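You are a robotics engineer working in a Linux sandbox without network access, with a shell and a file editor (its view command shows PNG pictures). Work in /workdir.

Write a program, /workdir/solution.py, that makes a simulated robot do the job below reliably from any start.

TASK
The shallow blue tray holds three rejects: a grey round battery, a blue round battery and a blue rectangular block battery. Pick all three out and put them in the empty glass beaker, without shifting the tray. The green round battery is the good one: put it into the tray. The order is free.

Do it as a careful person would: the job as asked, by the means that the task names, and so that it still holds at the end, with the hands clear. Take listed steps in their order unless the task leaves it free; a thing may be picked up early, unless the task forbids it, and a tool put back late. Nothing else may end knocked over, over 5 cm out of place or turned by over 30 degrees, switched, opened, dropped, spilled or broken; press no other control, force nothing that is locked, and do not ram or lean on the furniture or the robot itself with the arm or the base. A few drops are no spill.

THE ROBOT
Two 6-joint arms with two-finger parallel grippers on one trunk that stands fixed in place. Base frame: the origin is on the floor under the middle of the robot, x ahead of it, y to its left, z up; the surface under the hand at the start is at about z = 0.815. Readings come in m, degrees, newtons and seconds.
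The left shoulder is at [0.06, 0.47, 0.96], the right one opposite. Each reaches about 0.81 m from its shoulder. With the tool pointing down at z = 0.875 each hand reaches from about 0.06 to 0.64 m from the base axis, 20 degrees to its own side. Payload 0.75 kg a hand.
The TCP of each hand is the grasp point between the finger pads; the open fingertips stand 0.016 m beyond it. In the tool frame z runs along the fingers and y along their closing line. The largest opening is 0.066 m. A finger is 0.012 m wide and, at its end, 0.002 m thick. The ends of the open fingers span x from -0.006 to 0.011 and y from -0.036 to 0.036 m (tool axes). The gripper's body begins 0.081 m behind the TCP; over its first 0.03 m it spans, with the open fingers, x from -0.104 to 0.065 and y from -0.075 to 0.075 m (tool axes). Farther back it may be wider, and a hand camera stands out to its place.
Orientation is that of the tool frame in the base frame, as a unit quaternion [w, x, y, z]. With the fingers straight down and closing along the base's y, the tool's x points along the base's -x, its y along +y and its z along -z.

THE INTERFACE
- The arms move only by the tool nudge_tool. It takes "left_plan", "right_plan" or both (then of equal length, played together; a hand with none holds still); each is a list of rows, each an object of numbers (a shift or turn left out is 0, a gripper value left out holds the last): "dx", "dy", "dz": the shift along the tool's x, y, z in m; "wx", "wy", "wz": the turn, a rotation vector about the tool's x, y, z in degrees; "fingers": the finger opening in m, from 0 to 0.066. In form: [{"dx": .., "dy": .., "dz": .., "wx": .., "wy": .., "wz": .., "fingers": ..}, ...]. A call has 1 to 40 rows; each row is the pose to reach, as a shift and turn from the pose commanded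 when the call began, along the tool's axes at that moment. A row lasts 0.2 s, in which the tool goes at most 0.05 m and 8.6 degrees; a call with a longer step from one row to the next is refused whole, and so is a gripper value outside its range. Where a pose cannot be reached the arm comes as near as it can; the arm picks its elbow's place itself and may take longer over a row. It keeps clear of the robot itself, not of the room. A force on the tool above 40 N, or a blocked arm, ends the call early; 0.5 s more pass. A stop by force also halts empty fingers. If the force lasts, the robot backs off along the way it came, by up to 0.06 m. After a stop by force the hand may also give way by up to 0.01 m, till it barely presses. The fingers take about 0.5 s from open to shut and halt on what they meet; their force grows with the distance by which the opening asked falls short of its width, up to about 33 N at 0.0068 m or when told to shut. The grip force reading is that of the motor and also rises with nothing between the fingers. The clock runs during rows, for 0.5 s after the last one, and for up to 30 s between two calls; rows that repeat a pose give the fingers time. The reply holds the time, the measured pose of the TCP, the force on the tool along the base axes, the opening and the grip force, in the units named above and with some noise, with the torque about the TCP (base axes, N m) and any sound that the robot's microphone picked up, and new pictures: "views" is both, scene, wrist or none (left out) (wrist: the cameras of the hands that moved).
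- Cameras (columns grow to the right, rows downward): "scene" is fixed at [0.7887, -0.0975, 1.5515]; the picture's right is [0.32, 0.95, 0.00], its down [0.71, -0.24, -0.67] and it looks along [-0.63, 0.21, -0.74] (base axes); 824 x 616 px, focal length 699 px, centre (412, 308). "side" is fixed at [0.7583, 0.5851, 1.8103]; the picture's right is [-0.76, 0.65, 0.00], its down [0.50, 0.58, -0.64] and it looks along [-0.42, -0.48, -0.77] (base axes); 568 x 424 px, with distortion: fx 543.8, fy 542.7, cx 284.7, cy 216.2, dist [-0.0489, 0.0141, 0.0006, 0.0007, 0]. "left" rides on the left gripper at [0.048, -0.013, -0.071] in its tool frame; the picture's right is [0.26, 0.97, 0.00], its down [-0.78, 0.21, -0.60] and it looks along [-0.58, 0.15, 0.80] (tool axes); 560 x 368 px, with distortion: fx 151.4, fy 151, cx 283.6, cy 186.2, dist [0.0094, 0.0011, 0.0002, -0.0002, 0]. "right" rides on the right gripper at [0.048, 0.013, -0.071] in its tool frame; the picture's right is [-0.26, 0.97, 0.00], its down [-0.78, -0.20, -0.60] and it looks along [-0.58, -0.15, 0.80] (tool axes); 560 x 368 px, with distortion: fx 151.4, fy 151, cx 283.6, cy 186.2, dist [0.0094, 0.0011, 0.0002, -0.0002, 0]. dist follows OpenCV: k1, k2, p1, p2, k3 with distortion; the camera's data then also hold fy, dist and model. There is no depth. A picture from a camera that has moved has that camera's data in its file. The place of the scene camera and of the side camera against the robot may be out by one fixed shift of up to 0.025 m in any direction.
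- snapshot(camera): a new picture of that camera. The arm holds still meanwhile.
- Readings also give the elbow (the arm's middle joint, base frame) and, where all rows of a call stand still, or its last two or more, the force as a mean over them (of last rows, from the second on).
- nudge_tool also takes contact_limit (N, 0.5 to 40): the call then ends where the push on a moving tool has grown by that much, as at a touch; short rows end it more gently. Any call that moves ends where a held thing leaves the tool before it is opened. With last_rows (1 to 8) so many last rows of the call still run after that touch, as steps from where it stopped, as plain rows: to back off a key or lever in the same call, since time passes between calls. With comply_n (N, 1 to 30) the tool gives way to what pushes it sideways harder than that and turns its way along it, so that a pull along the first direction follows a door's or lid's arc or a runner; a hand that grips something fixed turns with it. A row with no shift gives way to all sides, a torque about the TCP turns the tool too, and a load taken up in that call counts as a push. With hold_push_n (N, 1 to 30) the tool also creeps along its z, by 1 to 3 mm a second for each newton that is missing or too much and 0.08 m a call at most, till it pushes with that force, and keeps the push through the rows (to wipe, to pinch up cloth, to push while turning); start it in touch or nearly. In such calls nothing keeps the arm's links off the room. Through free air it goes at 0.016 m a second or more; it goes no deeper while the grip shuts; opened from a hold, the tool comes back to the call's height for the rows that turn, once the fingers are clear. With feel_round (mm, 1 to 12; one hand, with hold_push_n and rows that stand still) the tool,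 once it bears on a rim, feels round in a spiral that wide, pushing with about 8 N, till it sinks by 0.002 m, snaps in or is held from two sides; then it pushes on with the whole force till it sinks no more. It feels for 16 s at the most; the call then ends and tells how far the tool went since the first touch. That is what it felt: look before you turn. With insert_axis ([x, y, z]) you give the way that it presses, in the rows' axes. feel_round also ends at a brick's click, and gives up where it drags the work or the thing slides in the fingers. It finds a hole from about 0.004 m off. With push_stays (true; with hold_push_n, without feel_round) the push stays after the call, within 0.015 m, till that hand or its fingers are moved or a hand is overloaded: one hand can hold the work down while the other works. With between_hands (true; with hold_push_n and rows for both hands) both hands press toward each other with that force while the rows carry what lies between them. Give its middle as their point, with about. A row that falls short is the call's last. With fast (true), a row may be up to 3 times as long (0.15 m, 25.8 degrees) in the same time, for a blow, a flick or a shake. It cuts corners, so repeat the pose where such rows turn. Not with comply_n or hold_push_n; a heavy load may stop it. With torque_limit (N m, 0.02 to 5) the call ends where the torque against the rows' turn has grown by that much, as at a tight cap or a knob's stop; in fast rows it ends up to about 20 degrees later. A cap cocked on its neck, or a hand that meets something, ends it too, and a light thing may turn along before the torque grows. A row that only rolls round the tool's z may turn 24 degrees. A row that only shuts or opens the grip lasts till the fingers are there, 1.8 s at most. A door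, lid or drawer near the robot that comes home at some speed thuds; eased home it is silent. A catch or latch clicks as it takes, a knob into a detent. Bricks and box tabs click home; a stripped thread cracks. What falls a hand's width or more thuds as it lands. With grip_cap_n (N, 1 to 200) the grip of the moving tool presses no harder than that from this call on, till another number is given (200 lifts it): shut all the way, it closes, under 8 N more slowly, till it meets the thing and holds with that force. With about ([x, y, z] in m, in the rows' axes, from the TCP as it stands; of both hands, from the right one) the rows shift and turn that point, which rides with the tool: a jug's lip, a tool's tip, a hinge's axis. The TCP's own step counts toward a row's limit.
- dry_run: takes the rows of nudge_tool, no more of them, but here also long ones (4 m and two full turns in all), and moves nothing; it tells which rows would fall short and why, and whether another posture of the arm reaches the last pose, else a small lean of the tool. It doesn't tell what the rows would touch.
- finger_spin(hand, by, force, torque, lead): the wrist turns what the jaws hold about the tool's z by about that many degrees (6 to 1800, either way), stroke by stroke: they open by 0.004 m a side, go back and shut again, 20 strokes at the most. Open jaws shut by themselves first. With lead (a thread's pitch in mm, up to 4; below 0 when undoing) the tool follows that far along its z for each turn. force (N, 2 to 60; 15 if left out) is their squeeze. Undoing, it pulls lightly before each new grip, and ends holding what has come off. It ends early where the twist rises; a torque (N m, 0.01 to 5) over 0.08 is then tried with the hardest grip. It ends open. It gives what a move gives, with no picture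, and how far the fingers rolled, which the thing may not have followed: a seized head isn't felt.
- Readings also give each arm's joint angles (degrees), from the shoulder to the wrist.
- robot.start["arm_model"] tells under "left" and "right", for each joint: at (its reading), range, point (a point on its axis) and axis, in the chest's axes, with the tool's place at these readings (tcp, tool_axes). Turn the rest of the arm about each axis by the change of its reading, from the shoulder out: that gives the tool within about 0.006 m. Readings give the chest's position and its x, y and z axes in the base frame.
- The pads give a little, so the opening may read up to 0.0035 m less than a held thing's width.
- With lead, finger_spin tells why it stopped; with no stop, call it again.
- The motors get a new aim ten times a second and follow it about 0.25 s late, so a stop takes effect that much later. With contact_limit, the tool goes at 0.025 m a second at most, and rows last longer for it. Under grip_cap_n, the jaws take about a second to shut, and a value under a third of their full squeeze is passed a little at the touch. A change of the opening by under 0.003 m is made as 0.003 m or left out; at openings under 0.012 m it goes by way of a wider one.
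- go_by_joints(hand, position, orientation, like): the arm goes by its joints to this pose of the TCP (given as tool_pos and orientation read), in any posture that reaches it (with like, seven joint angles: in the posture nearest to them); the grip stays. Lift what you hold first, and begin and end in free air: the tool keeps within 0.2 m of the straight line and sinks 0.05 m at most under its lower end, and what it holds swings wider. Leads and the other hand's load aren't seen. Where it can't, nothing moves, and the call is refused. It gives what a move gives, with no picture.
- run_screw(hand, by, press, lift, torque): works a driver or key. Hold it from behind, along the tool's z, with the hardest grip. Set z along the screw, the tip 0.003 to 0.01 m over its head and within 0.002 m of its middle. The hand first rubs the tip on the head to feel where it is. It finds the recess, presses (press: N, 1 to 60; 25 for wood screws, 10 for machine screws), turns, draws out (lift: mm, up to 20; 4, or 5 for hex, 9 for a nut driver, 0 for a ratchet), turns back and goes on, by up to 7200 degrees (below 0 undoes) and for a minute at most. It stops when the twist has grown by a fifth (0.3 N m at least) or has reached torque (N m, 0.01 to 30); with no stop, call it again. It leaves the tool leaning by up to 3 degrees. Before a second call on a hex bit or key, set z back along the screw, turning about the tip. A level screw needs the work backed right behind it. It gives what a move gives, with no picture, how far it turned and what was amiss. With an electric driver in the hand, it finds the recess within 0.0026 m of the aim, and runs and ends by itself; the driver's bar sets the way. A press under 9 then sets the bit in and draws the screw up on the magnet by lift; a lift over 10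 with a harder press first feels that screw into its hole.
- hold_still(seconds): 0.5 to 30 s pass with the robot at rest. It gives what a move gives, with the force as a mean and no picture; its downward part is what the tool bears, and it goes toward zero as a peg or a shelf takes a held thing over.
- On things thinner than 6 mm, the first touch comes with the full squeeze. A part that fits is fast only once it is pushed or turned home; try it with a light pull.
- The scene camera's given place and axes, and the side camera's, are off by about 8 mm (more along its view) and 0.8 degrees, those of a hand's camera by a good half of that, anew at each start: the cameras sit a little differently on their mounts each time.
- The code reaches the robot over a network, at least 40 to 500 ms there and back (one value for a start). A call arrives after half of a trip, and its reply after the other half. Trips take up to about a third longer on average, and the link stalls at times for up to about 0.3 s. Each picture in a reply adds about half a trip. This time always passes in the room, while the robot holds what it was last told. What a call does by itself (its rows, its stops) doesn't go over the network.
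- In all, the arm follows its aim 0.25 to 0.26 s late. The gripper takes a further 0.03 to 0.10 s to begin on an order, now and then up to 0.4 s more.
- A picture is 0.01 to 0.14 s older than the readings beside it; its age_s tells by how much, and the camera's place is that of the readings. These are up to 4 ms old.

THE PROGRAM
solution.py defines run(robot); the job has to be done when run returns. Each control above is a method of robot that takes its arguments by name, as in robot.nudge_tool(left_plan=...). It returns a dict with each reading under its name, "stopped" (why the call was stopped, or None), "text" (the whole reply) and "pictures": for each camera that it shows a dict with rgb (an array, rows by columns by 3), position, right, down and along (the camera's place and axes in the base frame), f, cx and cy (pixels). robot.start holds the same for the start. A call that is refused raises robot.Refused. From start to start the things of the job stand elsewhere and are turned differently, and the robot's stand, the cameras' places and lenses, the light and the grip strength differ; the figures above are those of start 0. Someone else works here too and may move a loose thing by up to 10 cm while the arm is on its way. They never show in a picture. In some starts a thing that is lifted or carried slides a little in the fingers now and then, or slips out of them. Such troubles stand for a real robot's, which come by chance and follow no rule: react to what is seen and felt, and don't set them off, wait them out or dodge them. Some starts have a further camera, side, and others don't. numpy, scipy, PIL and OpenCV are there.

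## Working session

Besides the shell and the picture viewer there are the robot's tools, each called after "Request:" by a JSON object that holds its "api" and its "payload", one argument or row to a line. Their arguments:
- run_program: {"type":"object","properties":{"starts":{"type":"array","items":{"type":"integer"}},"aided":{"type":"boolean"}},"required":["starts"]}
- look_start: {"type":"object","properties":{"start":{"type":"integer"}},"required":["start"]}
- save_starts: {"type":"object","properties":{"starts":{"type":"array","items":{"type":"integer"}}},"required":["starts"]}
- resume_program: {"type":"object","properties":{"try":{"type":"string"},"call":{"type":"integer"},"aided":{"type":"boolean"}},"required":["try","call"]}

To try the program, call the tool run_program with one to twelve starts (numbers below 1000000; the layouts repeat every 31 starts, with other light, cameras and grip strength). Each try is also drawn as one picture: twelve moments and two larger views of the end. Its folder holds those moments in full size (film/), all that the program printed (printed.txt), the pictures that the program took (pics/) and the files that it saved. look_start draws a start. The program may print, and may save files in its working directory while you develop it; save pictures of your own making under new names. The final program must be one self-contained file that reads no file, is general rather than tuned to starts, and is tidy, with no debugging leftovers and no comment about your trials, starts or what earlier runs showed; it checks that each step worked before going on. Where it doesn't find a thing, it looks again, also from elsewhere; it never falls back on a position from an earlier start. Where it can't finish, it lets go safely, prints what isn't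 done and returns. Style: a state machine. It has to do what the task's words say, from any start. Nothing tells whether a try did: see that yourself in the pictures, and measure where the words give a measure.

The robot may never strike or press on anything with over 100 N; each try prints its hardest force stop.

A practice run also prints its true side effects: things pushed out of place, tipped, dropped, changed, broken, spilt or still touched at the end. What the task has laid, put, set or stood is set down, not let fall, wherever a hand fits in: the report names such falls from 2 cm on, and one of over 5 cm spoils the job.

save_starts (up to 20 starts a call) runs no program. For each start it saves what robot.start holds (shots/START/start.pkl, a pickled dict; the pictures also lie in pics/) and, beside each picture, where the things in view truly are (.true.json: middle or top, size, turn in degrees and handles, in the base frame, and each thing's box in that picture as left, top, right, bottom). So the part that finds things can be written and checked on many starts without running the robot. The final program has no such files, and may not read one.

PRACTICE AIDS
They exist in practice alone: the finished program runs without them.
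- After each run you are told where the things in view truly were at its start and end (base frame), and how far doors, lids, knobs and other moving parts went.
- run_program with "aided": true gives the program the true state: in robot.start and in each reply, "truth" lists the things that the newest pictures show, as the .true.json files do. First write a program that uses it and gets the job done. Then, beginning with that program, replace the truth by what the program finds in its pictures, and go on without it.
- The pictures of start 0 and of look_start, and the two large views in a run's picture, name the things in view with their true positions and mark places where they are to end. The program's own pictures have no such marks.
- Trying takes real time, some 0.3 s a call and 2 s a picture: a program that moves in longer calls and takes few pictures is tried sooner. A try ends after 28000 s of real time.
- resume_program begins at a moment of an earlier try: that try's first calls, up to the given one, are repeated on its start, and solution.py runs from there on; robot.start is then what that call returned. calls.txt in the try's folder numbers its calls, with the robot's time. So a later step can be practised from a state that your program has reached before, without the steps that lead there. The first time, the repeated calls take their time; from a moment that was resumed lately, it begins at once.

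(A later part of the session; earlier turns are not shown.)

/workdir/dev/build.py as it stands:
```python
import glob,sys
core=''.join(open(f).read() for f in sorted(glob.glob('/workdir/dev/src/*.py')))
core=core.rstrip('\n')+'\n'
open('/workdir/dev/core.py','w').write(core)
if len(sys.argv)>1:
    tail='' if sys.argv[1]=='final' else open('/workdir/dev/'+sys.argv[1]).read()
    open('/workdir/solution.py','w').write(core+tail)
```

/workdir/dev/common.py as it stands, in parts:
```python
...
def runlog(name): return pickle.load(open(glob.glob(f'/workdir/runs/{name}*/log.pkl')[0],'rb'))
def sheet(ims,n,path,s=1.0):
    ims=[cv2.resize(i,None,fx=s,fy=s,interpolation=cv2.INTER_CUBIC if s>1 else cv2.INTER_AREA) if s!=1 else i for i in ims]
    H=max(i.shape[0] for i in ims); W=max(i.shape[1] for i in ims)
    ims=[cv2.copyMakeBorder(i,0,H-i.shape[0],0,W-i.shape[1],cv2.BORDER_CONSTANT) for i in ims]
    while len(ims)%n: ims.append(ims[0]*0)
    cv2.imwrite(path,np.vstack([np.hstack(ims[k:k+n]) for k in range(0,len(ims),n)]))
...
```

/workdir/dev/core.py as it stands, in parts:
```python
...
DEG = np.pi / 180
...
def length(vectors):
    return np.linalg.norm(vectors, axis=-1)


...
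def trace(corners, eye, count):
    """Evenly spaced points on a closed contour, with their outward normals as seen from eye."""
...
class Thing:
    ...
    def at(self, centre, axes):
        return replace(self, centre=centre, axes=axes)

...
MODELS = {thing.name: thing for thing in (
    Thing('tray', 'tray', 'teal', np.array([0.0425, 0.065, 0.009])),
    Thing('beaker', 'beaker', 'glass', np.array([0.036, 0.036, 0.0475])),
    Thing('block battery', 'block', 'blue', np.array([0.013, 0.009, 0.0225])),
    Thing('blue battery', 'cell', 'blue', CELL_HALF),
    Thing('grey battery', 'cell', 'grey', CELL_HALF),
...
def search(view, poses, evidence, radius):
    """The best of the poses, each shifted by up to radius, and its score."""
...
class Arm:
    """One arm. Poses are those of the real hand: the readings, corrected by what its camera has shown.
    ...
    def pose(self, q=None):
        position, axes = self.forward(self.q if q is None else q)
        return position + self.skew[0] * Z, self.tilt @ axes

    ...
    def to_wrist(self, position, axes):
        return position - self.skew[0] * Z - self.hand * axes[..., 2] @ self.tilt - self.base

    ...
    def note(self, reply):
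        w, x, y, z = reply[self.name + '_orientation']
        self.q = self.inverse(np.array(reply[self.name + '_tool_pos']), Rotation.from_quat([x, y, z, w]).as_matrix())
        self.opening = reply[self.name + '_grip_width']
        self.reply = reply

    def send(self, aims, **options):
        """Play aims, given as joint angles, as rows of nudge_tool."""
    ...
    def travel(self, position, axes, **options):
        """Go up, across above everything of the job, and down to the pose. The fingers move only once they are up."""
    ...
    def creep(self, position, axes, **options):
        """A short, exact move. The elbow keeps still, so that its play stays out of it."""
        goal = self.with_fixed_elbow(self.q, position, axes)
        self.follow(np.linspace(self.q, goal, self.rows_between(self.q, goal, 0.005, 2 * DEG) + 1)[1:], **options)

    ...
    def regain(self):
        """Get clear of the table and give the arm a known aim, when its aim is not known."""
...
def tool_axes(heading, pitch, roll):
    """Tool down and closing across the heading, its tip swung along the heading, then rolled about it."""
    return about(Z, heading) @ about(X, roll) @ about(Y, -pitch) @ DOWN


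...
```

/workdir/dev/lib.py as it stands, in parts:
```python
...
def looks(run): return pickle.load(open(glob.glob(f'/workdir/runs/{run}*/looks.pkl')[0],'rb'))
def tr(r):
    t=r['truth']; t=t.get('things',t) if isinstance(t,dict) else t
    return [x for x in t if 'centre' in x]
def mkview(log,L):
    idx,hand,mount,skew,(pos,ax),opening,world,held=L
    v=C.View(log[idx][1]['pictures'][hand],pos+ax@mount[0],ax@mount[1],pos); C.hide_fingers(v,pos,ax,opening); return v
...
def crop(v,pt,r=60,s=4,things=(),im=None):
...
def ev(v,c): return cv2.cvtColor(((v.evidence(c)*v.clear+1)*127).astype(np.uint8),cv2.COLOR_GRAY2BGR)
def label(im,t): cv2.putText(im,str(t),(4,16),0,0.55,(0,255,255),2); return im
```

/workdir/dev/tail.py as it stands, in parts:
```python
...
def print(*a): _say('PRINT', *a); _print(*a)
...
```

```bash
cd /workdir/dev; sed -n '/^\[2[0-9]\]/p' ../runs/011_start7/trace.txt | grep -v accept| cut -c1-140; echo; sed -n '/^\[3[4-9]\]\|^\[4[0-9]\]\|^\[50\]/p' ../runs/011_start2/trace.txt | grep -v "accept tray"| cut -c1-140; echo;  sed -n '/^\[8[3-9]\]\|^\[9[0-3]\]/p' ../runs/011_start1/trace.txt | grep -v accept| cut -c1-140; python - <<'E'
from lib import *
for run,a,b in (('011_start7',22,30),('011_start2',38,46),('011_start1',84,94)):
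    log=runlog(run)
    for i in range(a,b):
        n,r,k=log[i]; h='right' if run=='011_start1' else 'left'
        if h+'_tool_pos' in r: print(i,np.array(r[h+'_tool_pos'])*1000,r[h+'_grip_width'],r[h+'_wrist_force'],[(x['name'][:9],x['centre']) for x in (tr(r) if r.get('truth') and r.get('pictures') else []) if x['name'] in('lab beaker','block battery','battery tray')][:2] if run!='011_start2' else '')
E
```

```text
[20]   creep miss [-1.2  2.  -2.1] lean 0.6 lag [ 0.06 -2.38 -0.26  0.31 -0.3  -0.29] [1 0 1 0 1 1]
[21]   creep miss [ 1.2  0.5 -0.3] lean 0.7 lag [-0.12 -2.59  0.07  0.14 -0.52  0.21] [0 0 1 0 0 0]
[24]   lift lag [-0.08 -3.29 -0.43  0.15 -0.07  0.14]
[24] == GRASP -> CARRY left block battery t 52 w 0.0167  [('battery', [0.49, 0.05, 0.824]), ('lab bea', [0.303, 0.124, 0.862])]
[25]   travel left [295. 115. 988.] miss [ 0.2 -0.5 -1.6] lag [-0.18 -0.52 -0.31  0.    0.19 -0.08] [0 1 1 0 0 0]
[25]   held ([4.2, 0.0, 21.5], 'was', [6.2, -0.0, 19.5], 'turn', 0.0)
[25]   refine beaker [295.8 119.8 862.5] 0.0 moved [ 0.1 -0.7] skew [0.5 0.  0.1] share 0.97
[25] == CARRY -> RELEASE left block battery t 56 w 0.0167 cost 0.7 lean 10 roll 0 
[26]   creep miss [-0.6  0.1  1.8] lean 3.7 lag [ 0.23 -0.14 -0.49 -0.01  0.31  0.51] [1 1 1 1 1 1]
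[26]   held ([2.8, 0.0, 21.5], 'was', [4.2, 0.0, 21.5], 'turn', -8.0)
[26]   refine beaker [295.8 119.9 862.5] 0.0 moved [ 0.6 -0.6] skew [0.5 0.  0. ] share 0.99
[27]   creep miss [0.1 0.6 0.3] lean 6.4 lag [ 0.23 -0.15 -0.43 -0.13 -0.04  0.14] [1 1 1 0 0 0]
[28]   creep miss [-0.7  0.2 -0.6] lean 0.2 lag [-0.18 -0.22 -0.45  0.02 -0.12  0.08] [0 1 1 0 0 0]

[35]   travel left [ 461.  145. 1037.] miss [ 0.4 -2.4  1.2] lag [ 0.14 -2.21 -1.1  -0.13  0.64 -0.13] [1 0 0 1 1 0]
[35]   refine beaker [448.3  90.9 862.5] 0.0 moved [0.5 0.1] skew [2.1 0.  0. ] share 0.95
[35]   accept beaker 0.97 True armskew [1.1 1.3 1.6]
[35] == VERIFY -> CHOOSE left block battery t 86 w 0.066  [('battery', [0.59, 0.0, 0.824]), ('lab bea', [0.455, 0.097, 0.862])]
[35] == CHOOSE -> APPROACH left blue battery t 86 w 0.066 cost 8.5 lean 37 roll -10 
[36]   travel left [585.   2. 902.] miss [-3.5  2.9  4. ] lag [-0.1   0.15 -1.26  0.12  0.13 -0.08] [0 1 0 1 0 0]
[36]   refine tray [588.1  -1.5 824. ] -1.2 moved [ 3.4 -2.4] skew [-2.  -0.5 -1.2] share 1.0
[36]   refine blue battery [588.4  -4.9 825.5] -2.4 moved [ 0.8 -0.7] skew [-0.  0.  0.] share 0.58
[36]   accept blue battery 0.76 True armskew [-0.9  0.8  0.4]
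[36] PRINT Setback: the blue battery needs another grasp
[36] == APPROACH -> CHOOSE left blue battery t 92 w 0.0269  
[36] == CHOOSE -> APPROACH left blue battery t 92 w 0.0269 cost 9.5 lean 42 roll -5 
[38]   travel left [580.  -2. 900.] miss [ 1.7 -0.4  1.5] lag [-0.18 -1.    1.32  0.5  -0.92 -0.72] [0 1 1 1 0 0]
[38]   refine tray [588.2  -1.  824. ] -1.3 moved [4.1 0.5] skew [ 0.4 -0.1 -0.1] share 1.0
[38]   refine blue battery [588.7  -4.5 825.5] -3.1 moved [ 0.2 -0.1] skew [-0.  0.  0.] share 0.61
[38]   accept blue battery 0.75 True armskew [-0.5  0.7  0.3]
[38] == APPROACH -> GRASP left blue battery t 97 w 0.0269  
[39]   creep miss [-3.3  1.6 -6.4] lean 2.2 lag [-0.02 -0.32 -1.14 -0.26  0.25  0.37] [0 1 1 1 0 0]
[39]   refine tray [588.7  -1.4 824. ] -1.2 moved [ 0.5 -0.3] skew [ 0.2 -0.  -0. ] share 0.84
[39]   refine blue battery [589.6  -1.4 825.5] 1.9 moved [0.4 1.5] skew [ 0. -0.  0.] share 0.65
[39]   accept blue battery 0.42 True armskew [-0.3  0.7  0.3]
[40]   creep miss [-1.3  1.3 -0.9] lean 2.4 lag [ 0.13 -0.2  -1.33 -0.07 -0.18  0.13] [1 1 1 1 0 0]
[40]   refine tray [588.7  -0.9 824. ] -1.0 moved [-0.   0.5] skew [-0.3 -0.  -0.1] share 0.83
[40]   refine blue battery [589.6  -0.  825.5] 3.6 moved [2.  0.9] skew [ 0. -0. -0.] share 0.36
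[40]   accept blue battery 0.38 True armskew [-0.6  0.7  0.2]
[41]   creep miss [ 1.  -1.7  2.1] lean 0.3 lag [ 0.2  -0.97  0.61  0.3  -1.34 -0.24] [1 1 1 1 0 0]
[42]   creep miss [-1.1  3.9 -3.4] lean 1.5 lag [ 0.11 -0.73 -0.24  0.2   0.24 -0.12] [1 1 1 1 1 0]
[43]   creep miss [ 1.  -2.   0.8] lean 1.9 lag [-0.08 -0.69 -0.38  0.34 -0.21 -0.26] [0 1 1 1 0 0]
[44]   creep miss [-1.6  0.9 -1. ] lean 1.4 lag [-0.07 -2.34 -0.47  0.19 -0.25 -0.09] [0 0 1 0 1 1]
[45]   creep miss [-0.2 -0.  -1.8] lean 1.3 lag [ 0.22 -0.4  -1.65 -0.68  0.86  0.21] [1 1 1 1 0 1]
[46]   creep miss [ 2.7 -1.9  6.4] lean 1.0 lag [ 0.16 -2.27 -0.93  0.06 -0.13  0.32] [1 0 1 0 1 1]
[50]   lift lag [ 0.13 -3.09 -0.62 -0.45 -0.12  0.58]
[50] PRINT Setback: the fingers missed the blue battery
[50] == GRASP -> SURVEY left blue battery t 117 w 0.0269  [('battery', [0.592, -0.001, 0.824]), ('lab bea', [0.455, 0.097, 0.862])]

[85]   lift lag [-0.11 -2.22 -0.38  0.    0.02 -0.25]
[85] == GRASP -> CARRY right green battery t 216 w 0.013  [('battery', [0.44, -0.05, 0.824]), ('lab bea', [0.259, -0.096, 0.862])]
[86]   travel right [444. -51. 898.] miss [ 0.3  0.9 -0.9] lag [-0.01 -0.59  0.06  0.03 -0.09 -0.39] [1 1 1 0 0 0]
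[86]   held ([3.0, 0.0, 10.8], 'was', [3.0, -0.0, 10.8], 'turn', 0.0)
[86]   refine tray [438.9 -46.8 824. ] -1.6 moved [-0.8  0.2] skew [ 1.6 -0.  -0. ] share 1.0
[86] == CARRY -> RELEASE right green battery t 221 w 0.013 cost 0.3 lean 14 roll 0 
[87]   creep miss [-0.6 -1.  -1.2] lean 2.1 lag [ 0.01 -0.36 -0.59  0.18  0.25 -0.2 ] [1 1 1 1 0 0]
[87]   held ([3.0, 0.0, 10.8], 'was', [3.0, 0.0, 10.8], 'turn', 0.0)
[87]   refine tray [439.2 -46.9 824. ] -1.7 moved [ 0.2 -0.2] skew [ 0.1  0.1 -0. ] share 1.0
[88]   creep miss [-0.5 -0.7 -2.3] lean 1.2 lag [ 0.01 -0.72 -0.35  0.17 -0.03 -0.06] [1 1 1 1 0 0]
[89]   creep miss [-0.3 -0.4  0.4] lean 0.0 lag [ 0.01 -0.73 -0.24  0.17 -0.28 -0.07] [1 1 1 1 0 0]
[90]   creep miss [0.6 0.3 0.9] lean 0.1 lag [ 0.02 -1.01  0.48  0.18 -0.81 -0.03] [1 1 1 1 0 0]
[91]   creep miss [-0.5 -0.3 -0.8] lean 0.3 lag [ 0.04 -0.84 -0.05  0.02  0.52 -0.  ] [1 1 1 1 1 0]
[92]   creep miss [0.9 1.1 1.8] lean 0.5 lag [ 0.03 -2.15  0.22  0.02 -0.79 -0.05] [1 0 1 1 0 0]
[93]   creep miss [-2.7 -2.6 -0.8] lean 1.2 lag [ 0.08 -0.59 -0.48 -0.02  0.19 -0.05] [1 1 1 1 1 0]
22 [499.4  84.3 861.8] 0.0167 [9.0, -8.3, -0.4] [('block bat', [0.499, 0.088, 0.844]), ('lab beake', [0.303, 0.124, 0.862])]
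23 [499.5  83.8 862.4] 0.0167 [3.7, -3.6, -3.8] []
24 [499.6  83.6 865.7] 0.0167 [4.9, -4.1, -7.9] []
25 [295.5 114.4 986.5] 0.0167 [5.3, -4.6, 5.8] [('block bat', [0.298, 0.12, 0.968]), ('lab beake', [0.303, 0.124, 0.862])]
26 [296.1 118.7 965.9] 0.0167 [-6.6, 7.0, -1.6] [('block bat', [0.298, 0.125, 0.948]), ('lab beake', [0.303, 0.124, 0.862])]
27 [296.9 118.5 912.6] 0.0167 [-4.9, 6.5, 1.7] []
28 [296.5 117.5 908.8] 0.0167 [-4.3, 7.8, 1.7] []
29 [296.2 117.  908.8] 0.0236 [-2.1, 1.5, 3.3] []
38 [582.   -2.6 902.7] 0.0269 [3.2, -4.7, 5.9] 
39 [577.7  -0.6 862.6] 0.0269 [-19.5, 22.6, 2.6] 
40 [580.6   2.2 852. ] 0.0269 [-20.2, 21.4, 2.5] 
41 [583.2   0.5 846.7] 0.0269 [-17.0, 17.7, 2.6] 
42 [581.3   5.7 838.4] 0.0269 [15.4, -19.3, 5.3] 
43 [583.4   0.2 841.1] 0.0269 [3.3, -4.6, 3.4] 
44 [580.7   3.  839.9] 0.0269 [-8.3, 11.6, -3.8] 
45 [582.2   2.1 838.6] 0.0269 [19.4, -23.8, 4.0] 
84 [ 326.6 -184.9  835.4] 0.013 [10.8, 10.0, -4.4] []
85 [ 327.5 -183.9  839.9] 0.013 [10.1, 9.3, -5.8] []
86 [443.9 -50.  898.8] 0.013 [7.6, 5.4, 6.1] [('block bat', [0.26, -0.099, 0.832]), ('lab beake', [0.259, -0.096, 0.862])]
87 [442.6 -51.2 866.9] 0.013 [-3.6, -4.3, 4.5] [('block bat', [0.26, -0.099, 0.832]), ('lab beake', [0.259, -0.096, 0.862])]
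88 [443.1 -51.  839.7] 0.013 [-24.0, -22.7, -0.8] []
89 [443.2 -50.8 839.4] 0.0128 [-20.3, -19.1, -0.7] []
90 [444.1 -50.1 838.9] 0.0128 [-16.6, -15.2, 0.3] []
91 [443.  -50.7 837.1] 0.0128 [7.4, 7.1, 4.1] []
92 [444.3 -49.4 839.8] 0.0128 [-14.0, -13.3, -3.3] []
93 [441.  -52.9 837.2] 0.0128 [-17.8, -16.4, -0.3] []
```

```bash
cd /workdir/dev; python - <<'E'
from lib import *
np.set_printoptions(precision=2)
class R: pass
for run,a,b,h in (('011_start2',38,47,'left'),('011_start1',86,94,'right')):
    log=runlog(run); r=R(); r.start=log[0][1]; arm=C.Arm(r,h)
    for i in range(a,b):
        n,rep,k=log[i]
        if h+'_tool_pos' in rep:
            arm.note(rep); j=rep[h+'_joint angles']
            print(i,arm.q/C.DEG,np.array(j)[[0,1,3,4,5,6]],rep[h+'_orientation'],rep[h+'_elbow'],round(C.length(arm.to_wrist(*arm.pose())),4))
print(log[90][1]['text'])
E
python - <<'E'
import glob,re,numpy as np
rows=[]
for d in glob.glob('/workdir/runs/011*'):
    T=open(d+'/trace.txt').read().split('\n'); n=0; seq=[]
    for l in T:
        if 'creep miss' in l: seq.append(re.search(r'miss \[(.*?)\]',l).group(1).split())
        elif 'lift lag' in l and seq: rows.append((d[-7:],len(seq),[float(s[2]) for s in seq],[float(x) for x in seq[-1][:2]])); seq=[]
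for r in sorted(rows)[:40]: print(*r)
E
```

```text
38 [-48.01  58.03  35.61  27.33  51.46 -50.86] [ 48.   58.   35.8 -27.3  51.4  50.8] [0.357, 0.062, 0.929, -0.078] [0.2511, 0.258, 1.069] 0.5921
39 [-48.21  60.28  38.07  28.47  49.38 -52.62] [ 48.2  60.2  38.3 -28.4  49.4  52.6] [0.344, 0.066, 0.934, -0.065] [0.2531, 0.254, 1.0579] 0.5893
40 [-47.8   61.16  38.26  28.47  48.48 -52.67] [ 47.8  61.2  38.2 -28.4  48.6  52.6] [0.342, 0.066, 0.935, -0.064] [0.256, 0.2542, 1.0521] 0.589
41 [-47.74  62.68  36.32  28.38  48.73 -52.66] [ 47.7  62.5  36.6 -28.3  48.5  52.6] [0.343, 0.064, 0.935, -0.065] [0.2579, 0.253, 1.0459] 0.5913
42 [-47.65  62.81  37.17  28.53  49.34 -52.95] [ 47.6  62.6  37.5 -28.6  49.2  53. ] [0.335, 0.062, 0.938, -0.055] [0.2579, 0.2531, 1.0449] 0.5904
43 [-47.66  62.77  37.31  28.63  47.33 -53.05] [ 47.7  62.6  37.6 -28.7  47.1  53.1] [0.344, 0.066, 0.934, -0.068] [0.2579, 0.2531, 1.0449] 0.5902
44 [-47.68  62.59  37.4   28.01  48.65 -52.06] [ 47.7  62.6  37.4 -28.   48.7  52.1] [0.336, 0.069, 0.938, -0.06] [0.2579, 0.2531, 1.0449] 0.5901
45 [-47.67  62.34  38.58  29.09  46.87 -52.36] [ 47.7  62.2  38.8 -29.1  46.9  52.4] [0.344, 0.076, 0.934, -0.062] [0.2571, 0.2528, 1.0468] 0.5886
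46 [-47.61  62.11  37.86  29.15  46.84 -52.36] [ 47.6  62.1  37.9 -29.2  46.9  52.4] [0.35, 0.074, 0.931, -0.067] [0.257, 0.2539, 1.048] 0.5895
86 [42.53 48.77 45.19 14.57 85.47 86.35] [42.5 48.9 45.  14.6 85.6 86.4] [-0.112, 0.379, 0.917, 0.059] [0.2551, -0.2911, 1.113] 0.5795
87 [42.51 51.66 45.84 14.66 84.14 85.23] [42.5 51.8 45.6 14.7 84.2 85.2] [-0.12, 0.375, 0.918, 0.043] [0.2609, -0.286, 1.0992] 0.5785
88 [42.5  54.52 45.6  14.66 82.76 84.46] [42.5 54.7 45.3 14.7 83.  84.4] [-0.124, 0.373, 0.919, 0.034] [0.266, -0.2808, 1.0849] 0.5788
89 [42.51 54.6  45.49 14.66 82.78 84.47] [42.5 54.8 45.2 14.7 83.  84.4] [-0.124, 0.373, 0.919, 0.034] [0.2661, -0.2809, 1.084] 0.579
90 [42.5  55.03 44.77 14.65 83.09 84.43] [42.5 55.1 44.6 14.7 83.1 84.4] [-0.124, 0.372, 0.919, 0.034] [0.2669, -0.2809, 1.083] 0.5801
91 [42.48 54.95 45.3  14.81 82.85 84.41] [42.5 55.  45.2 14.8 82.9 84.4] [-0.126, 0.373, 0.919, 0.033] [0.266, -0.281, 1.083] 0.5793
92 [42.49 54.81 45.03 14.81 82.73 84.46] [42.5 54.9 44.8 14.9 82.9 84.4] [-0.124, 0.373, 0.919, 0.037] [0.2659, -0.2811, 1.084] 0.5797
93 [42.43 54.74 45.73 14.85 83.31 84.38] [42.4 54.8 45.6 14.8 83.4 84.3] [-0.129, 0.373, 0.919, 0.028] [0.2659, -0.2811, 1.084] 0.5786
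t: 230.2
left_tool_pos: [0.2807, 0.4235, 1.0848]
left_orientation: [0.001, 0.002, 1.0, 0.002]
left_wrist_force: [-0.4, 0.4, -0.4]
left_mean force: [0.03, 0.04, 0.2]
left_torque: [0.03, 0.01, -0.02]
left_grip_width: 0.0661
left_grasp_force: 0.1
left_joint angles: [12.1, -25.1, 0.0, 109.8, -0.2, 95.2, 11.8]
left_elbow: [-0.012, 0.485, 1.257]
right_tool_pos: [0.4441, -0.0501, 0.8389]
right_orientation: [-0.124, 0.372, 0.919, 0.034]
right_wrist_force: [-16.6, -15.2, 0.3]
right_mean force: [-20.21, -18.63, -0.11]
right_torque: [0.08, -0.09, 0.0]
right_grip_width: 0.0128
right_grasp_force: 16.6
right_joint angles: [42.5, 55.1, 0.0, 44.6, 14.7, 83.1, 84.4]
right_elbow: [0.2669, -0.2809, 1.083]
right joints allow a turn about the tool's z of: [90.0, -260.0]
chest position: [0.0002, 0.0001, 0.9599]
chest axes: [[1.0, 0.0, 0.0], [0.0, 1.0, 0.0], [0.0, 0.0, 1.0]]
_start0 3 [0.6, -1.7, -0.4] [0.0, -0.2]
_start0 5 [-1.4, -0.3, 0.1, 2.2, 3.1] [0.3, 0.8]
_start0 5 [0.1, -3.2, 0.8, -0.9, 0.4] [1.6, 0.0]
_start0 6 [4.1, -0.2, 0.8, -2.8, -2.6, 0.2] [0.1, 0.6]
_start0 7 [-2.1, 0.3, 0.9, 0.8, -1.9, -1.2, 0.9] [-0.1, 0.3]
_start0 7 [-1.2, -0.4, -1.1, 1.3, -1.5, -0.8, -0.3] [0.1, -0.5]
_start0 8 [-3.8, -0.7, 0.6, 2.8, -2.3, -2.2, -1.8, -2.5] [-0.7, 1.0]
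_start0 8 [-3.6, 0.9, 2.8, -3.0, -2.1, -1.9, -1.5, -1.0] [-1.2, 1.0]
_start1 3 [-0.8, -0.4, -0.7] [0.7, 0.4]
_start1 3 [-0.4, 0.0, -1.4] [0.2, -0.3]
_start1 4 [-3.0, 0.1, 0.2, -0.8] [-0.5, 0.5]
_start1 4 [-0.3, 4.4, -1.5, -1.4] [-0.0, 0.3]
_start1 6 [-4.3, -0.8, -2.7, 0.1, 1.1, 0.1] [-0.3, 0.4]
_start1 7 [-1.6, -2.4, 0.4, 1.2, -1.2, -0.8, -0.3] [-0.1, 0.1]
_start1 7 [-1.2, -2.3, 0.4, 0.9, -0.8, 1.8, -0.8] [-2.7, -2.6]
_start1 8 [-0.4, 0.3, 2.9, -3.5, -4.2, -2.6, -2.7, -2.0] [0.2, 0.1]
_start2 3 [-2.7, 0.2, 3.3] [0.0, 1.6]
_start2 3 [-0.9, 0.8, -1.1] [-0.3, -0.6]
_start2 4 [8.5, -0.3, 1.2, 0.7] [0.0, 0.0]
_start2 5 [-2.2, 5.6, -2.7, -2.0, -0.2] [-0.5, -0.3]
_start2 5 [-0.5, -1.3, -0.5, 0.9, 1.8] [0.8, 0.3]
_start2 8 [-6.4, -0.9, 2.1, -3.4, 0.8, -1.0, -1.8, 6.4] [2.7, -1.9]
_start2 8 [-5.2, 0.7, -1.0, -0.3, -1.3, -5.3, -7.3, -1.7] [-0.5, -0.6]
_start2 8 [-4.7, -1.0, 4.5, 0.6, -1.5, 7.6, 5.3, 2.9] [1.2, -1.3]
_start2 8 [-3.3, 2.9, 2.7, -3.0, -2.0, -1.6, -1.0, 0.6] [0.6, -1.3]
_start3 3 [-2.9, 0.5, -0.8] [-0.5, -0.8]
_start3 3 [-2.1, 2.1, -1.6] [-0.0, 0.2]
_start3 4 [-1.8, 0.4, 0.2, -0.7] [-0.5, -0.7]
_start3 4 [-1.8, 0.8, 3.0, -1.5] [-0.2, -0.1]
_start3 4 [3.2, -1.9, 0.9, -0.1] [0.3, 0.4]
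_start3 5 [-4.4, 3.9, -3.0, -0.0, -0.2] [-0.6, -0.2]
_start3 6 [-1.7, -1.0, 1.8, -2.2, -2.1, -0.4] [-0.4, -0.9]
_start3 7 [-3.2, 2.0, 0.6, -2.3, -1.5, -1.1, -0.6] [0.6, -0.6]
_start4 3 [-1.8, 0.3, -1.2] [-0.3, -0.5]
_start4 3 [-0.9, 0.4, -0.6] [0.5, 0.2]
_start4 3 [2.8, -0.3, -0.7] [0.0, -0.3]
_start4 4 [-14.0, -0.7, 0.3, 0.6] [-0.9, -0.3]
_start4 4 [-1.1, -1.6, 1.3, -1.2] [-0.6, 0.7]
_start4 5 [-2.1, -0.3, 1.0, -5.1, -0.1] [0.5, 0.1]
_start4 6 [-0.6, 1.3, -0.2, -1.8, -0.8, 0.6] [0.7, -0.1]
```

```bash
cd /workdir/dev; cat > probe_fine.py <<'E'


def run(robot):
    np.set_printoptions(suppress=True, precision=2, linewidth=200)
    out = []
    arm = Arm(robot, 'right'); arm.regain()
    Arm(robot, 'left').regain()
    def say(tag):
        r = arm.reply; j = np.array(r['right_joint angles'])[[0, 1, 3, 4, 5, 6]]
        out.append(f"{tag:6} aim {arm.aim[[1,2,4]] / DEG} j {j[[0,1,2,4]]} z {arm.tip_height*1000:.1f} F {np.array(r.get('right_mean force', [0,0,0])).round(0)}")
    for pos, pitch in (([0.443, -0.051, 0.93], 14), ([0.54, 0.0, 0.93], 36)):
        axes = tool_axes(42 * DEG, pitch * DEG, 0)
        arm.travel(np.array(pos), axes); say('travel')
        arm.creep(np.array(pos) - 0.02 * Z, axes); say('creep')
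        for k in range(3):
            arm.send([arm.aim] * 2); say('zero')
        for k in range(10):
            arm.send([arm.aim + 0.15 * DEG * np.eye(6)[1]] * 2); say('sh+')
        for k in range(5):
            arm.send(list(np.linspace(arm.aim, arm.aim + 0.3 * DEG * np.eye(6)[1], 5)[1:]) + [arm.aim + 0.3 * DEG * np.eye(6)[1]] * 2); say('slow')
        for k in range(4):
            arm.send([arm.aim + 0.3 * DEG * (-1) ** k * np.eye(6)[0]] * 2); say('waist')
        for k in range(4):
            arm.send([arm.aim + 0.4 * DEG * (-1) ** k * np.eye(6)[4]] * 2); say('wrist')
    open('probe.txt', 'w').write('\n'.join(out))
E
python build.py probe_fine.py
```

```text
(no output)
```

Request:
{"api": "run_program", "payload": {
  "starts": [1],
  "aided": true
}}

```text
start 1: the program ran to its end; ended at 97 s after 58 calls; force stops 0; side effects: none; picture: runs/012_start1/film.png
truly, at the start (base frame, m): block battery middle [0.449, -0.013, 0.843], turned 0.0 degrees; lab beaker middle [0.26, -0.09, 0.862], turned -29.0 degrees; rechargeable battery middle [0.44, -0.084, 0.826], turned 0.0 degrees; rechargeable battery middle [0.44, -0.052, 0.826], turned 0.0 degrees; rechargeable battery middle [0.322, -0.188, 0.822], turned -10.0 degrees; battery tray top [0.44, -0.05, 0.818], turned -90.0 degrees; battery tray middle [0.44, -0.05, 0.824], turned -90.0 degrees; cross screwdriver middle [0.5, -0.28, 0.83], turned -84.0 degrees; tester spring contact middle [0.521, 0.057, 0.841], slid to -0.0 (shut 0.0, open 0.004); battery tester middle [0.57, 0.05, 0.829], turned -98.0 degrees; test key middle [0.592, 0.047, 0.844], slid to -0.0 (shut 0.0, open 0.002); failed print middle [0.61, -0.18, 0.823], turned -90.0 degrees; printed gear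 middle [0.62, -0.25, 0.826], turned -90.0 degrees; right spring contact middle [0.611, 0.182, 0.841], slid to -0.0 (shut 0.0, open 0.004); plywood offcut middle [0.52, 0.31, 0.818], turned -40.0 degrees; left spring contact middle [0.611, 0.218, 0.841], slid to -0.0 (shut 0.0, open 0.004)
truly, at the end (base frame, m): block battery middle [0.449, -0.013, 0.843], turned 0.0 degrees; lab beaker middle [0.26, -0.09, 0.862], turned -29.0 degrees; rechargeable battery middle [0.44, -0.084, 0.826], turned 0.0 degrees; rechargeable battery middle [0.44, -0.052, 0.826], turned 0.0 degrees; rechargeable battery middle [0.322, -0.188, 0.822], turned -10.0 degrees; battery tray top [0.44, -0.05, 0.818], turned -90.0 degrees; tester spring contact middle [0.521, 0.057, 0.841], slid to -0.0 (shut 0.0, open 0.004); battery tester middle [0.57, 0.05, 0.829], turned -98.0 degrees; test key middle [0.592, 0.047, 0.844], slid to -0.0 (shut 0.0, open 0.002); battery tray middle [0.44, -0.05, 0.824], turned -90.0 degrees; failed print middle [0.61, -0.18, 0.823], turned -90.0 degrees; right spring contact middle [0.611, 0.182, 0.841], slid to -0.0 (shut 0.0, open 0.004); controller board middle [0.71, 0.09, 0.82], turned -70.0 degrees; left spring contact middle [0.611, 0.218, 0.841], slid to -0.0 (shut 0.0, open 0.004); charger switch middle [0.695, 0.173, 0.846], turned to -12.0 degrees (shut -12.0, open 12.0); battery charger middle [0.66, 0.2, 0.829], turned -90.0 degrees
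truly, parts that move: tester spring contact slides from 0 (shut) to 4 (open) mm: -0 at the start, -0 to -0 on the way, -0 at the end; test key slides from 0 (shut) to 2 (open) mm: -0 at the start, -0 to -0 on the way, -0 at the end; right spring contact slides from 0 (shut) to 4 (open) mm: -0 at the start, -0 to -0 on the way, -0 at the end; left spring contact slides from 0 (shut) to 4 (open) mm: -0 at the start, -0 to -0 on the way, -0 at the end; charger switch turns from -12 (shut) to 12 (open) degrees: -12 at the start, -12 to -12 on the way, -12 at the end
```

```bash
cat /workdir/runs/012*/probe.txt
```

```text
travel aim [35.14 63.05 67.16] j [47.9 35.  63.7 67.1] z 916.5 F [3. 4. 6.]
creep  aim [37.54 63.05 66.14] j [47.9 37.9 63.8 66.2] z 887.7 F [-13. -14.  -2.]
zero   aim [37.54 63.05 66.14] j [47.9 37.9 63.7 66.2] z 887.8 F [-13. -16.  -2.]
zero   aim [37.54 63.05 66.14] j [47.9 38.  63.6 66.2] z 887.9 F [-12. -14.  -2.]
zero   aim [37.54 63.05 66.14] j [48.  38.  63.6 66.3] z 887.9 F [-11. -13.  -1.]
sh+    aim [37.69 63.05 66.14] j [48.  38.  63.6 66.3] z 887.8 F [0 0 0]
sh+    aim [37.84 63.05 66.14] j [48.  38.4 63.5 66.3] z 884.6 F [0 0 0]
sh+    aim [37.99 63.05 66.14] j [48.  38.4 63.5 66.1] z 884.4 F [0 0 0]
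sh+    aim [38.14 63.05 66.14] j [48.1 38.8 63.4 66.3] z 880.8 F [0 0 0]
sh+    aim [38.29 63.05 66.14] j [48.1 38.9 63.3 66.3] z 880.9 F [0 0 0]
sh+    aim [38.44 63.05 66.14] j [48.1 38.9 63.3 66.3] z 880.7 F [0 0 0]
sh+    aim [38.59 63.05 66.14] j [48.1 38.9 63.5 65.8] z 879.5 F [0 0 0]
sh+    aim [38.74 63.05 66.14] j [48.1 39.3 63.6 66.4] z 875.1 F [0 0 0]
sh+    aim [38.89 63.05 66.14] j [48.1 39.3 63.5 66.4] z 875.1 F [0 0 0]
sh+    aim [39.04 63.05 66.14] j [48.1 39.4 63.5 66.3] z 874.9 F [0 0 0]
slow   aim [39.34 63.05 66.14] j [48.2 39.6 63.5 66.1] z 872.4 F [-5. -7.  2.]
slow   aim [39.64 63.05 66.14] j [48.2 39.8 63.5 66.1] z 870.3 F [-2. -4.  3.]
slow   aim [39.94 63.05 66.14] j [48.2 40.2 63.5 66.1] z 866.6 F [ -8. -10.   1.]
slow   aim [40.24 63.05 66.14] j [48.2 40.4 63.5 66.1] z 864.3 F [-3. -4.  3.]
slow   aim [40.54 63.05 66.14] j [48.2 40.8 63.5 66.1] z 860.2 F [-6. -7.  2.]
waist  aim [40.54 63.05 66.14] j [48.4 41.1 63.5 66.4] z 857.9 F [0 0 0]
waist  aim [40.54 63.05 66.14] j [48.4 41.2 63.4 66.4] z 857.4 F [0 0 0]
waist  aim [40.54 63.05 66.14] j [48.4 41.2 63.4 66.4] z 857.6 F [0 0 0]
waist  aim [40.54 63.05 66.14] j [48.4 41.2 63.2 66.5] z 858.1 F [0 0 0]
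wrist  aim [40.54 63.05 66.54] j [48.4 41.2 63.2 66.6] z 858.2 F [0 0 0]
wrist  aim [40.54 63.05 66.14] j [48.4 41.3 63.1 66.7] z 858.3 F [0 0 0]
wrist  aim [40.54 63.05 66.54] j [48.3 41.3 63.1 66.7] z 858.3 F [0 0 0]
wrist  aim [40.54 63.05 66.14] j [48.3 41.3 63.1 66.6] z 858.2 F [0 0 0]
travel aim [45.32 50.86 47.15] j [44.8 46.  50.5 47.6] z 915.5 F [5. 5. 6.]
creep  aim [47.11 50.86 46.82] j [44.9 47.9 50.7 47.2] z 891.2 F [ -9. -10.   2.]
zero   aim [47.11 50.86 46.82] j [44.9 47.9 50.7 47.2] z 891.1 F [-11. -11.   1.]
zero   aim [47.11 50.86 46.82] j [44.9 48.  50.7 47.2] z 890.9 F [-10. -10.   1.]
zero   aim [47.11 50.86 46.82] j [44.9 48.  50.7 47.2] z 890.8 F [ -9. -10.   1.]
sh+    aim [47.26 50.86 46.82] j [44.9 48.  50.7 47.1] z 890.7 F [0 0 0]
sh+    aim [47.41 50.86 46.82] j [44.9 48.1 50.9 47.3] z 887.6 F [0 0 0]
sh+    aim [47.56 50.86 46.82] j [44.9 48.3 50.9 47.3] z 885.8 F [0 0 0]
sh+    aim [47.71 50.86 46.82] j [44.9 48.3 50.8 47.3] z 885.7 F [0 0 0]
sh+    aim [47.86 50.86 46.82] j [45.  48.4 51.1 46.9] z 884.2 F [0 0 0]
sh+    aim [48.01 50.86 46.82] j [45.  48.4 51.1 47. ] z 883.4 F [0 0 0]
sh+    aim [48.16 50.86 46.82] j [45.  48.6 51.1 47. ] z 880.3 F [0 0 0]
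sh+    aim [48.31 50.86 46.82] j [45.  48.7 51.1 46.9] z 880.1 F [0 0 0]
sh+    aim [48.46 50.86 46.82] j [45.  49.1 51.2 46.8] z 874.5 F [0 0 0]
sh+    aim [48.61 50.86 46.82] j [45.  49.2 51.2 46.9] z 874.2 F [0 0 0]
slow   aim [48.91 50.86 46.82] j [45.  49.6 51.3 47. ] z 867.6 F [-21. -22.  -2.]
slow   aim [49.21 50.86 46.82] j [45.  49.7 51.3 46.9] z 867.1 F [3. 3. 5.]
slow   aim [49.51 50.86 46.82] j [45.  50.  51.2 47.2] z 863.1 F [-10. -10.   1.]
slow   aim [49.81 50.86 46.82] j [45.  50.3 51.2 47. ] z 859.9 F [-8. -8.  2.]
slow   aim [50.11 50.86 46.82] j [45.  50.6 51.2 46.9] z 857.3 F [-2. -2.  5.]
waist  aim [50.11 50.86 46.82] j [45.3 50.8 51.2 46.9] z 854.9 F [0 0 0]
waist  aim [50.11 50.86 46.82] j [45.3 51.  51.1 46.9] z 853.3 F [0 0 0]
waist  aim [50.11 50.86 46.82] j [45.3 51.1 51.  46.9] z 853.3 F [0 0 0]
waist  aim [50.11 50.86 46.82] j [45.3 51.1 50.9 46.9] z 853.2 F [0 0 0]
wrist  aim [50.11 50.86 47.22] j [45.2 51.1 50.7 47.7] z 852.7 F [0 0 0]
wrist  aim [50.11 50.86 46.82] j [45.2 51.2 50.7 47.7] z 852.5 F [0 0 0]
wrist  aim [50.11 50.86 47.22] j [45.2 51.2 50.6 47.4] z 853.0 F [0 0 0]
wrist  aim [50.11 50.86 46.82] j [45.1 51.3 50.7 47.1] z 852.3 F [0 0 0]
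```

```bash
cd /workdir/dev; cat > t_c.py <<'E'
# close views of the target battery: python t_c.py RUN name idx...
from lib import *
run,name=sys.argv[1],sys.argv[2]+' battery'; log=runlog(run); ims=[]; LL=looks(run)
for k,L in enumerate(LL):
    if L[0] in map(int,sys.argv[3:]):
        v=mkview(log,L); t=C.MODELS[name].at(*L[6][name]); th=[(t,(0,255,255))]
        if name in LL[k+1][6]: th.append((C.MODELS[name].at(*LL[k+1][6][name]),(0,0,255)))
        ims+=[label(crop(v,t.centre,60,3,th),L[0]),crop(v,t.centre,60,3,im=ev(v,t.colour))]
sheet(ims,4,'../out/a.jpg')
E
python t_c.py 011_start2 blue 36 38 39 40 56 58 59 60; grep -E "refine blue|accept blue" ../runs/011_start2/trace.txt | cut -c1-120 | tail -12
```

```text
[40]   refine blue battery [589.6  -0.  825.5] 3.6 moved [2.  0.9] skew [ 0. -0. -0.] share 0.36
[40]   accept blue battery 0.38 True armskew [-0.6  0.7  0.2]
[54]   refine blue battery [586.2   1.4 825.5] -6.6 moved [-0.6 -0.7] skew [-0. -0.  0.] share 0.62
[54]   accept blue battery 0.88 True armskew [-2.9  0.6  1.7]
[56]   refine blue battery [580.1  -3.8 825.5] 173.7 moved [-1.5 -0.2] skew [ 0. -0. -0.] share 0.61
[56]   accept blue battery 0.68 True armskew [-1.   1.   0.4]
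[58]   refine blue battery [580.5  -3.4 825.5] 174.1 moved [ 1.7 -0.8] skew [-0.  0. -0.] share 0.56
[58]   accept blue battery 0.65 True armskew [-1.6  0.9  0.6]
[59]   refine blue battery [591.6  -4.5 825.5] -6.9 moved [-1.4  1.9] skew [-0. -0.  0.] share 0.58
[59]   accept blue battery 0.57 True armskew [-1.5  0.9  0.5]
[60]   refine blue battery [592.   -1.1 825.5] 0.2 moved [ 0.3 -0.6] skew [-0.  0.  0.] share 0.58
[60]   accept blue battery 0.44 True armskew [-1.5  0.8  0.4]
```

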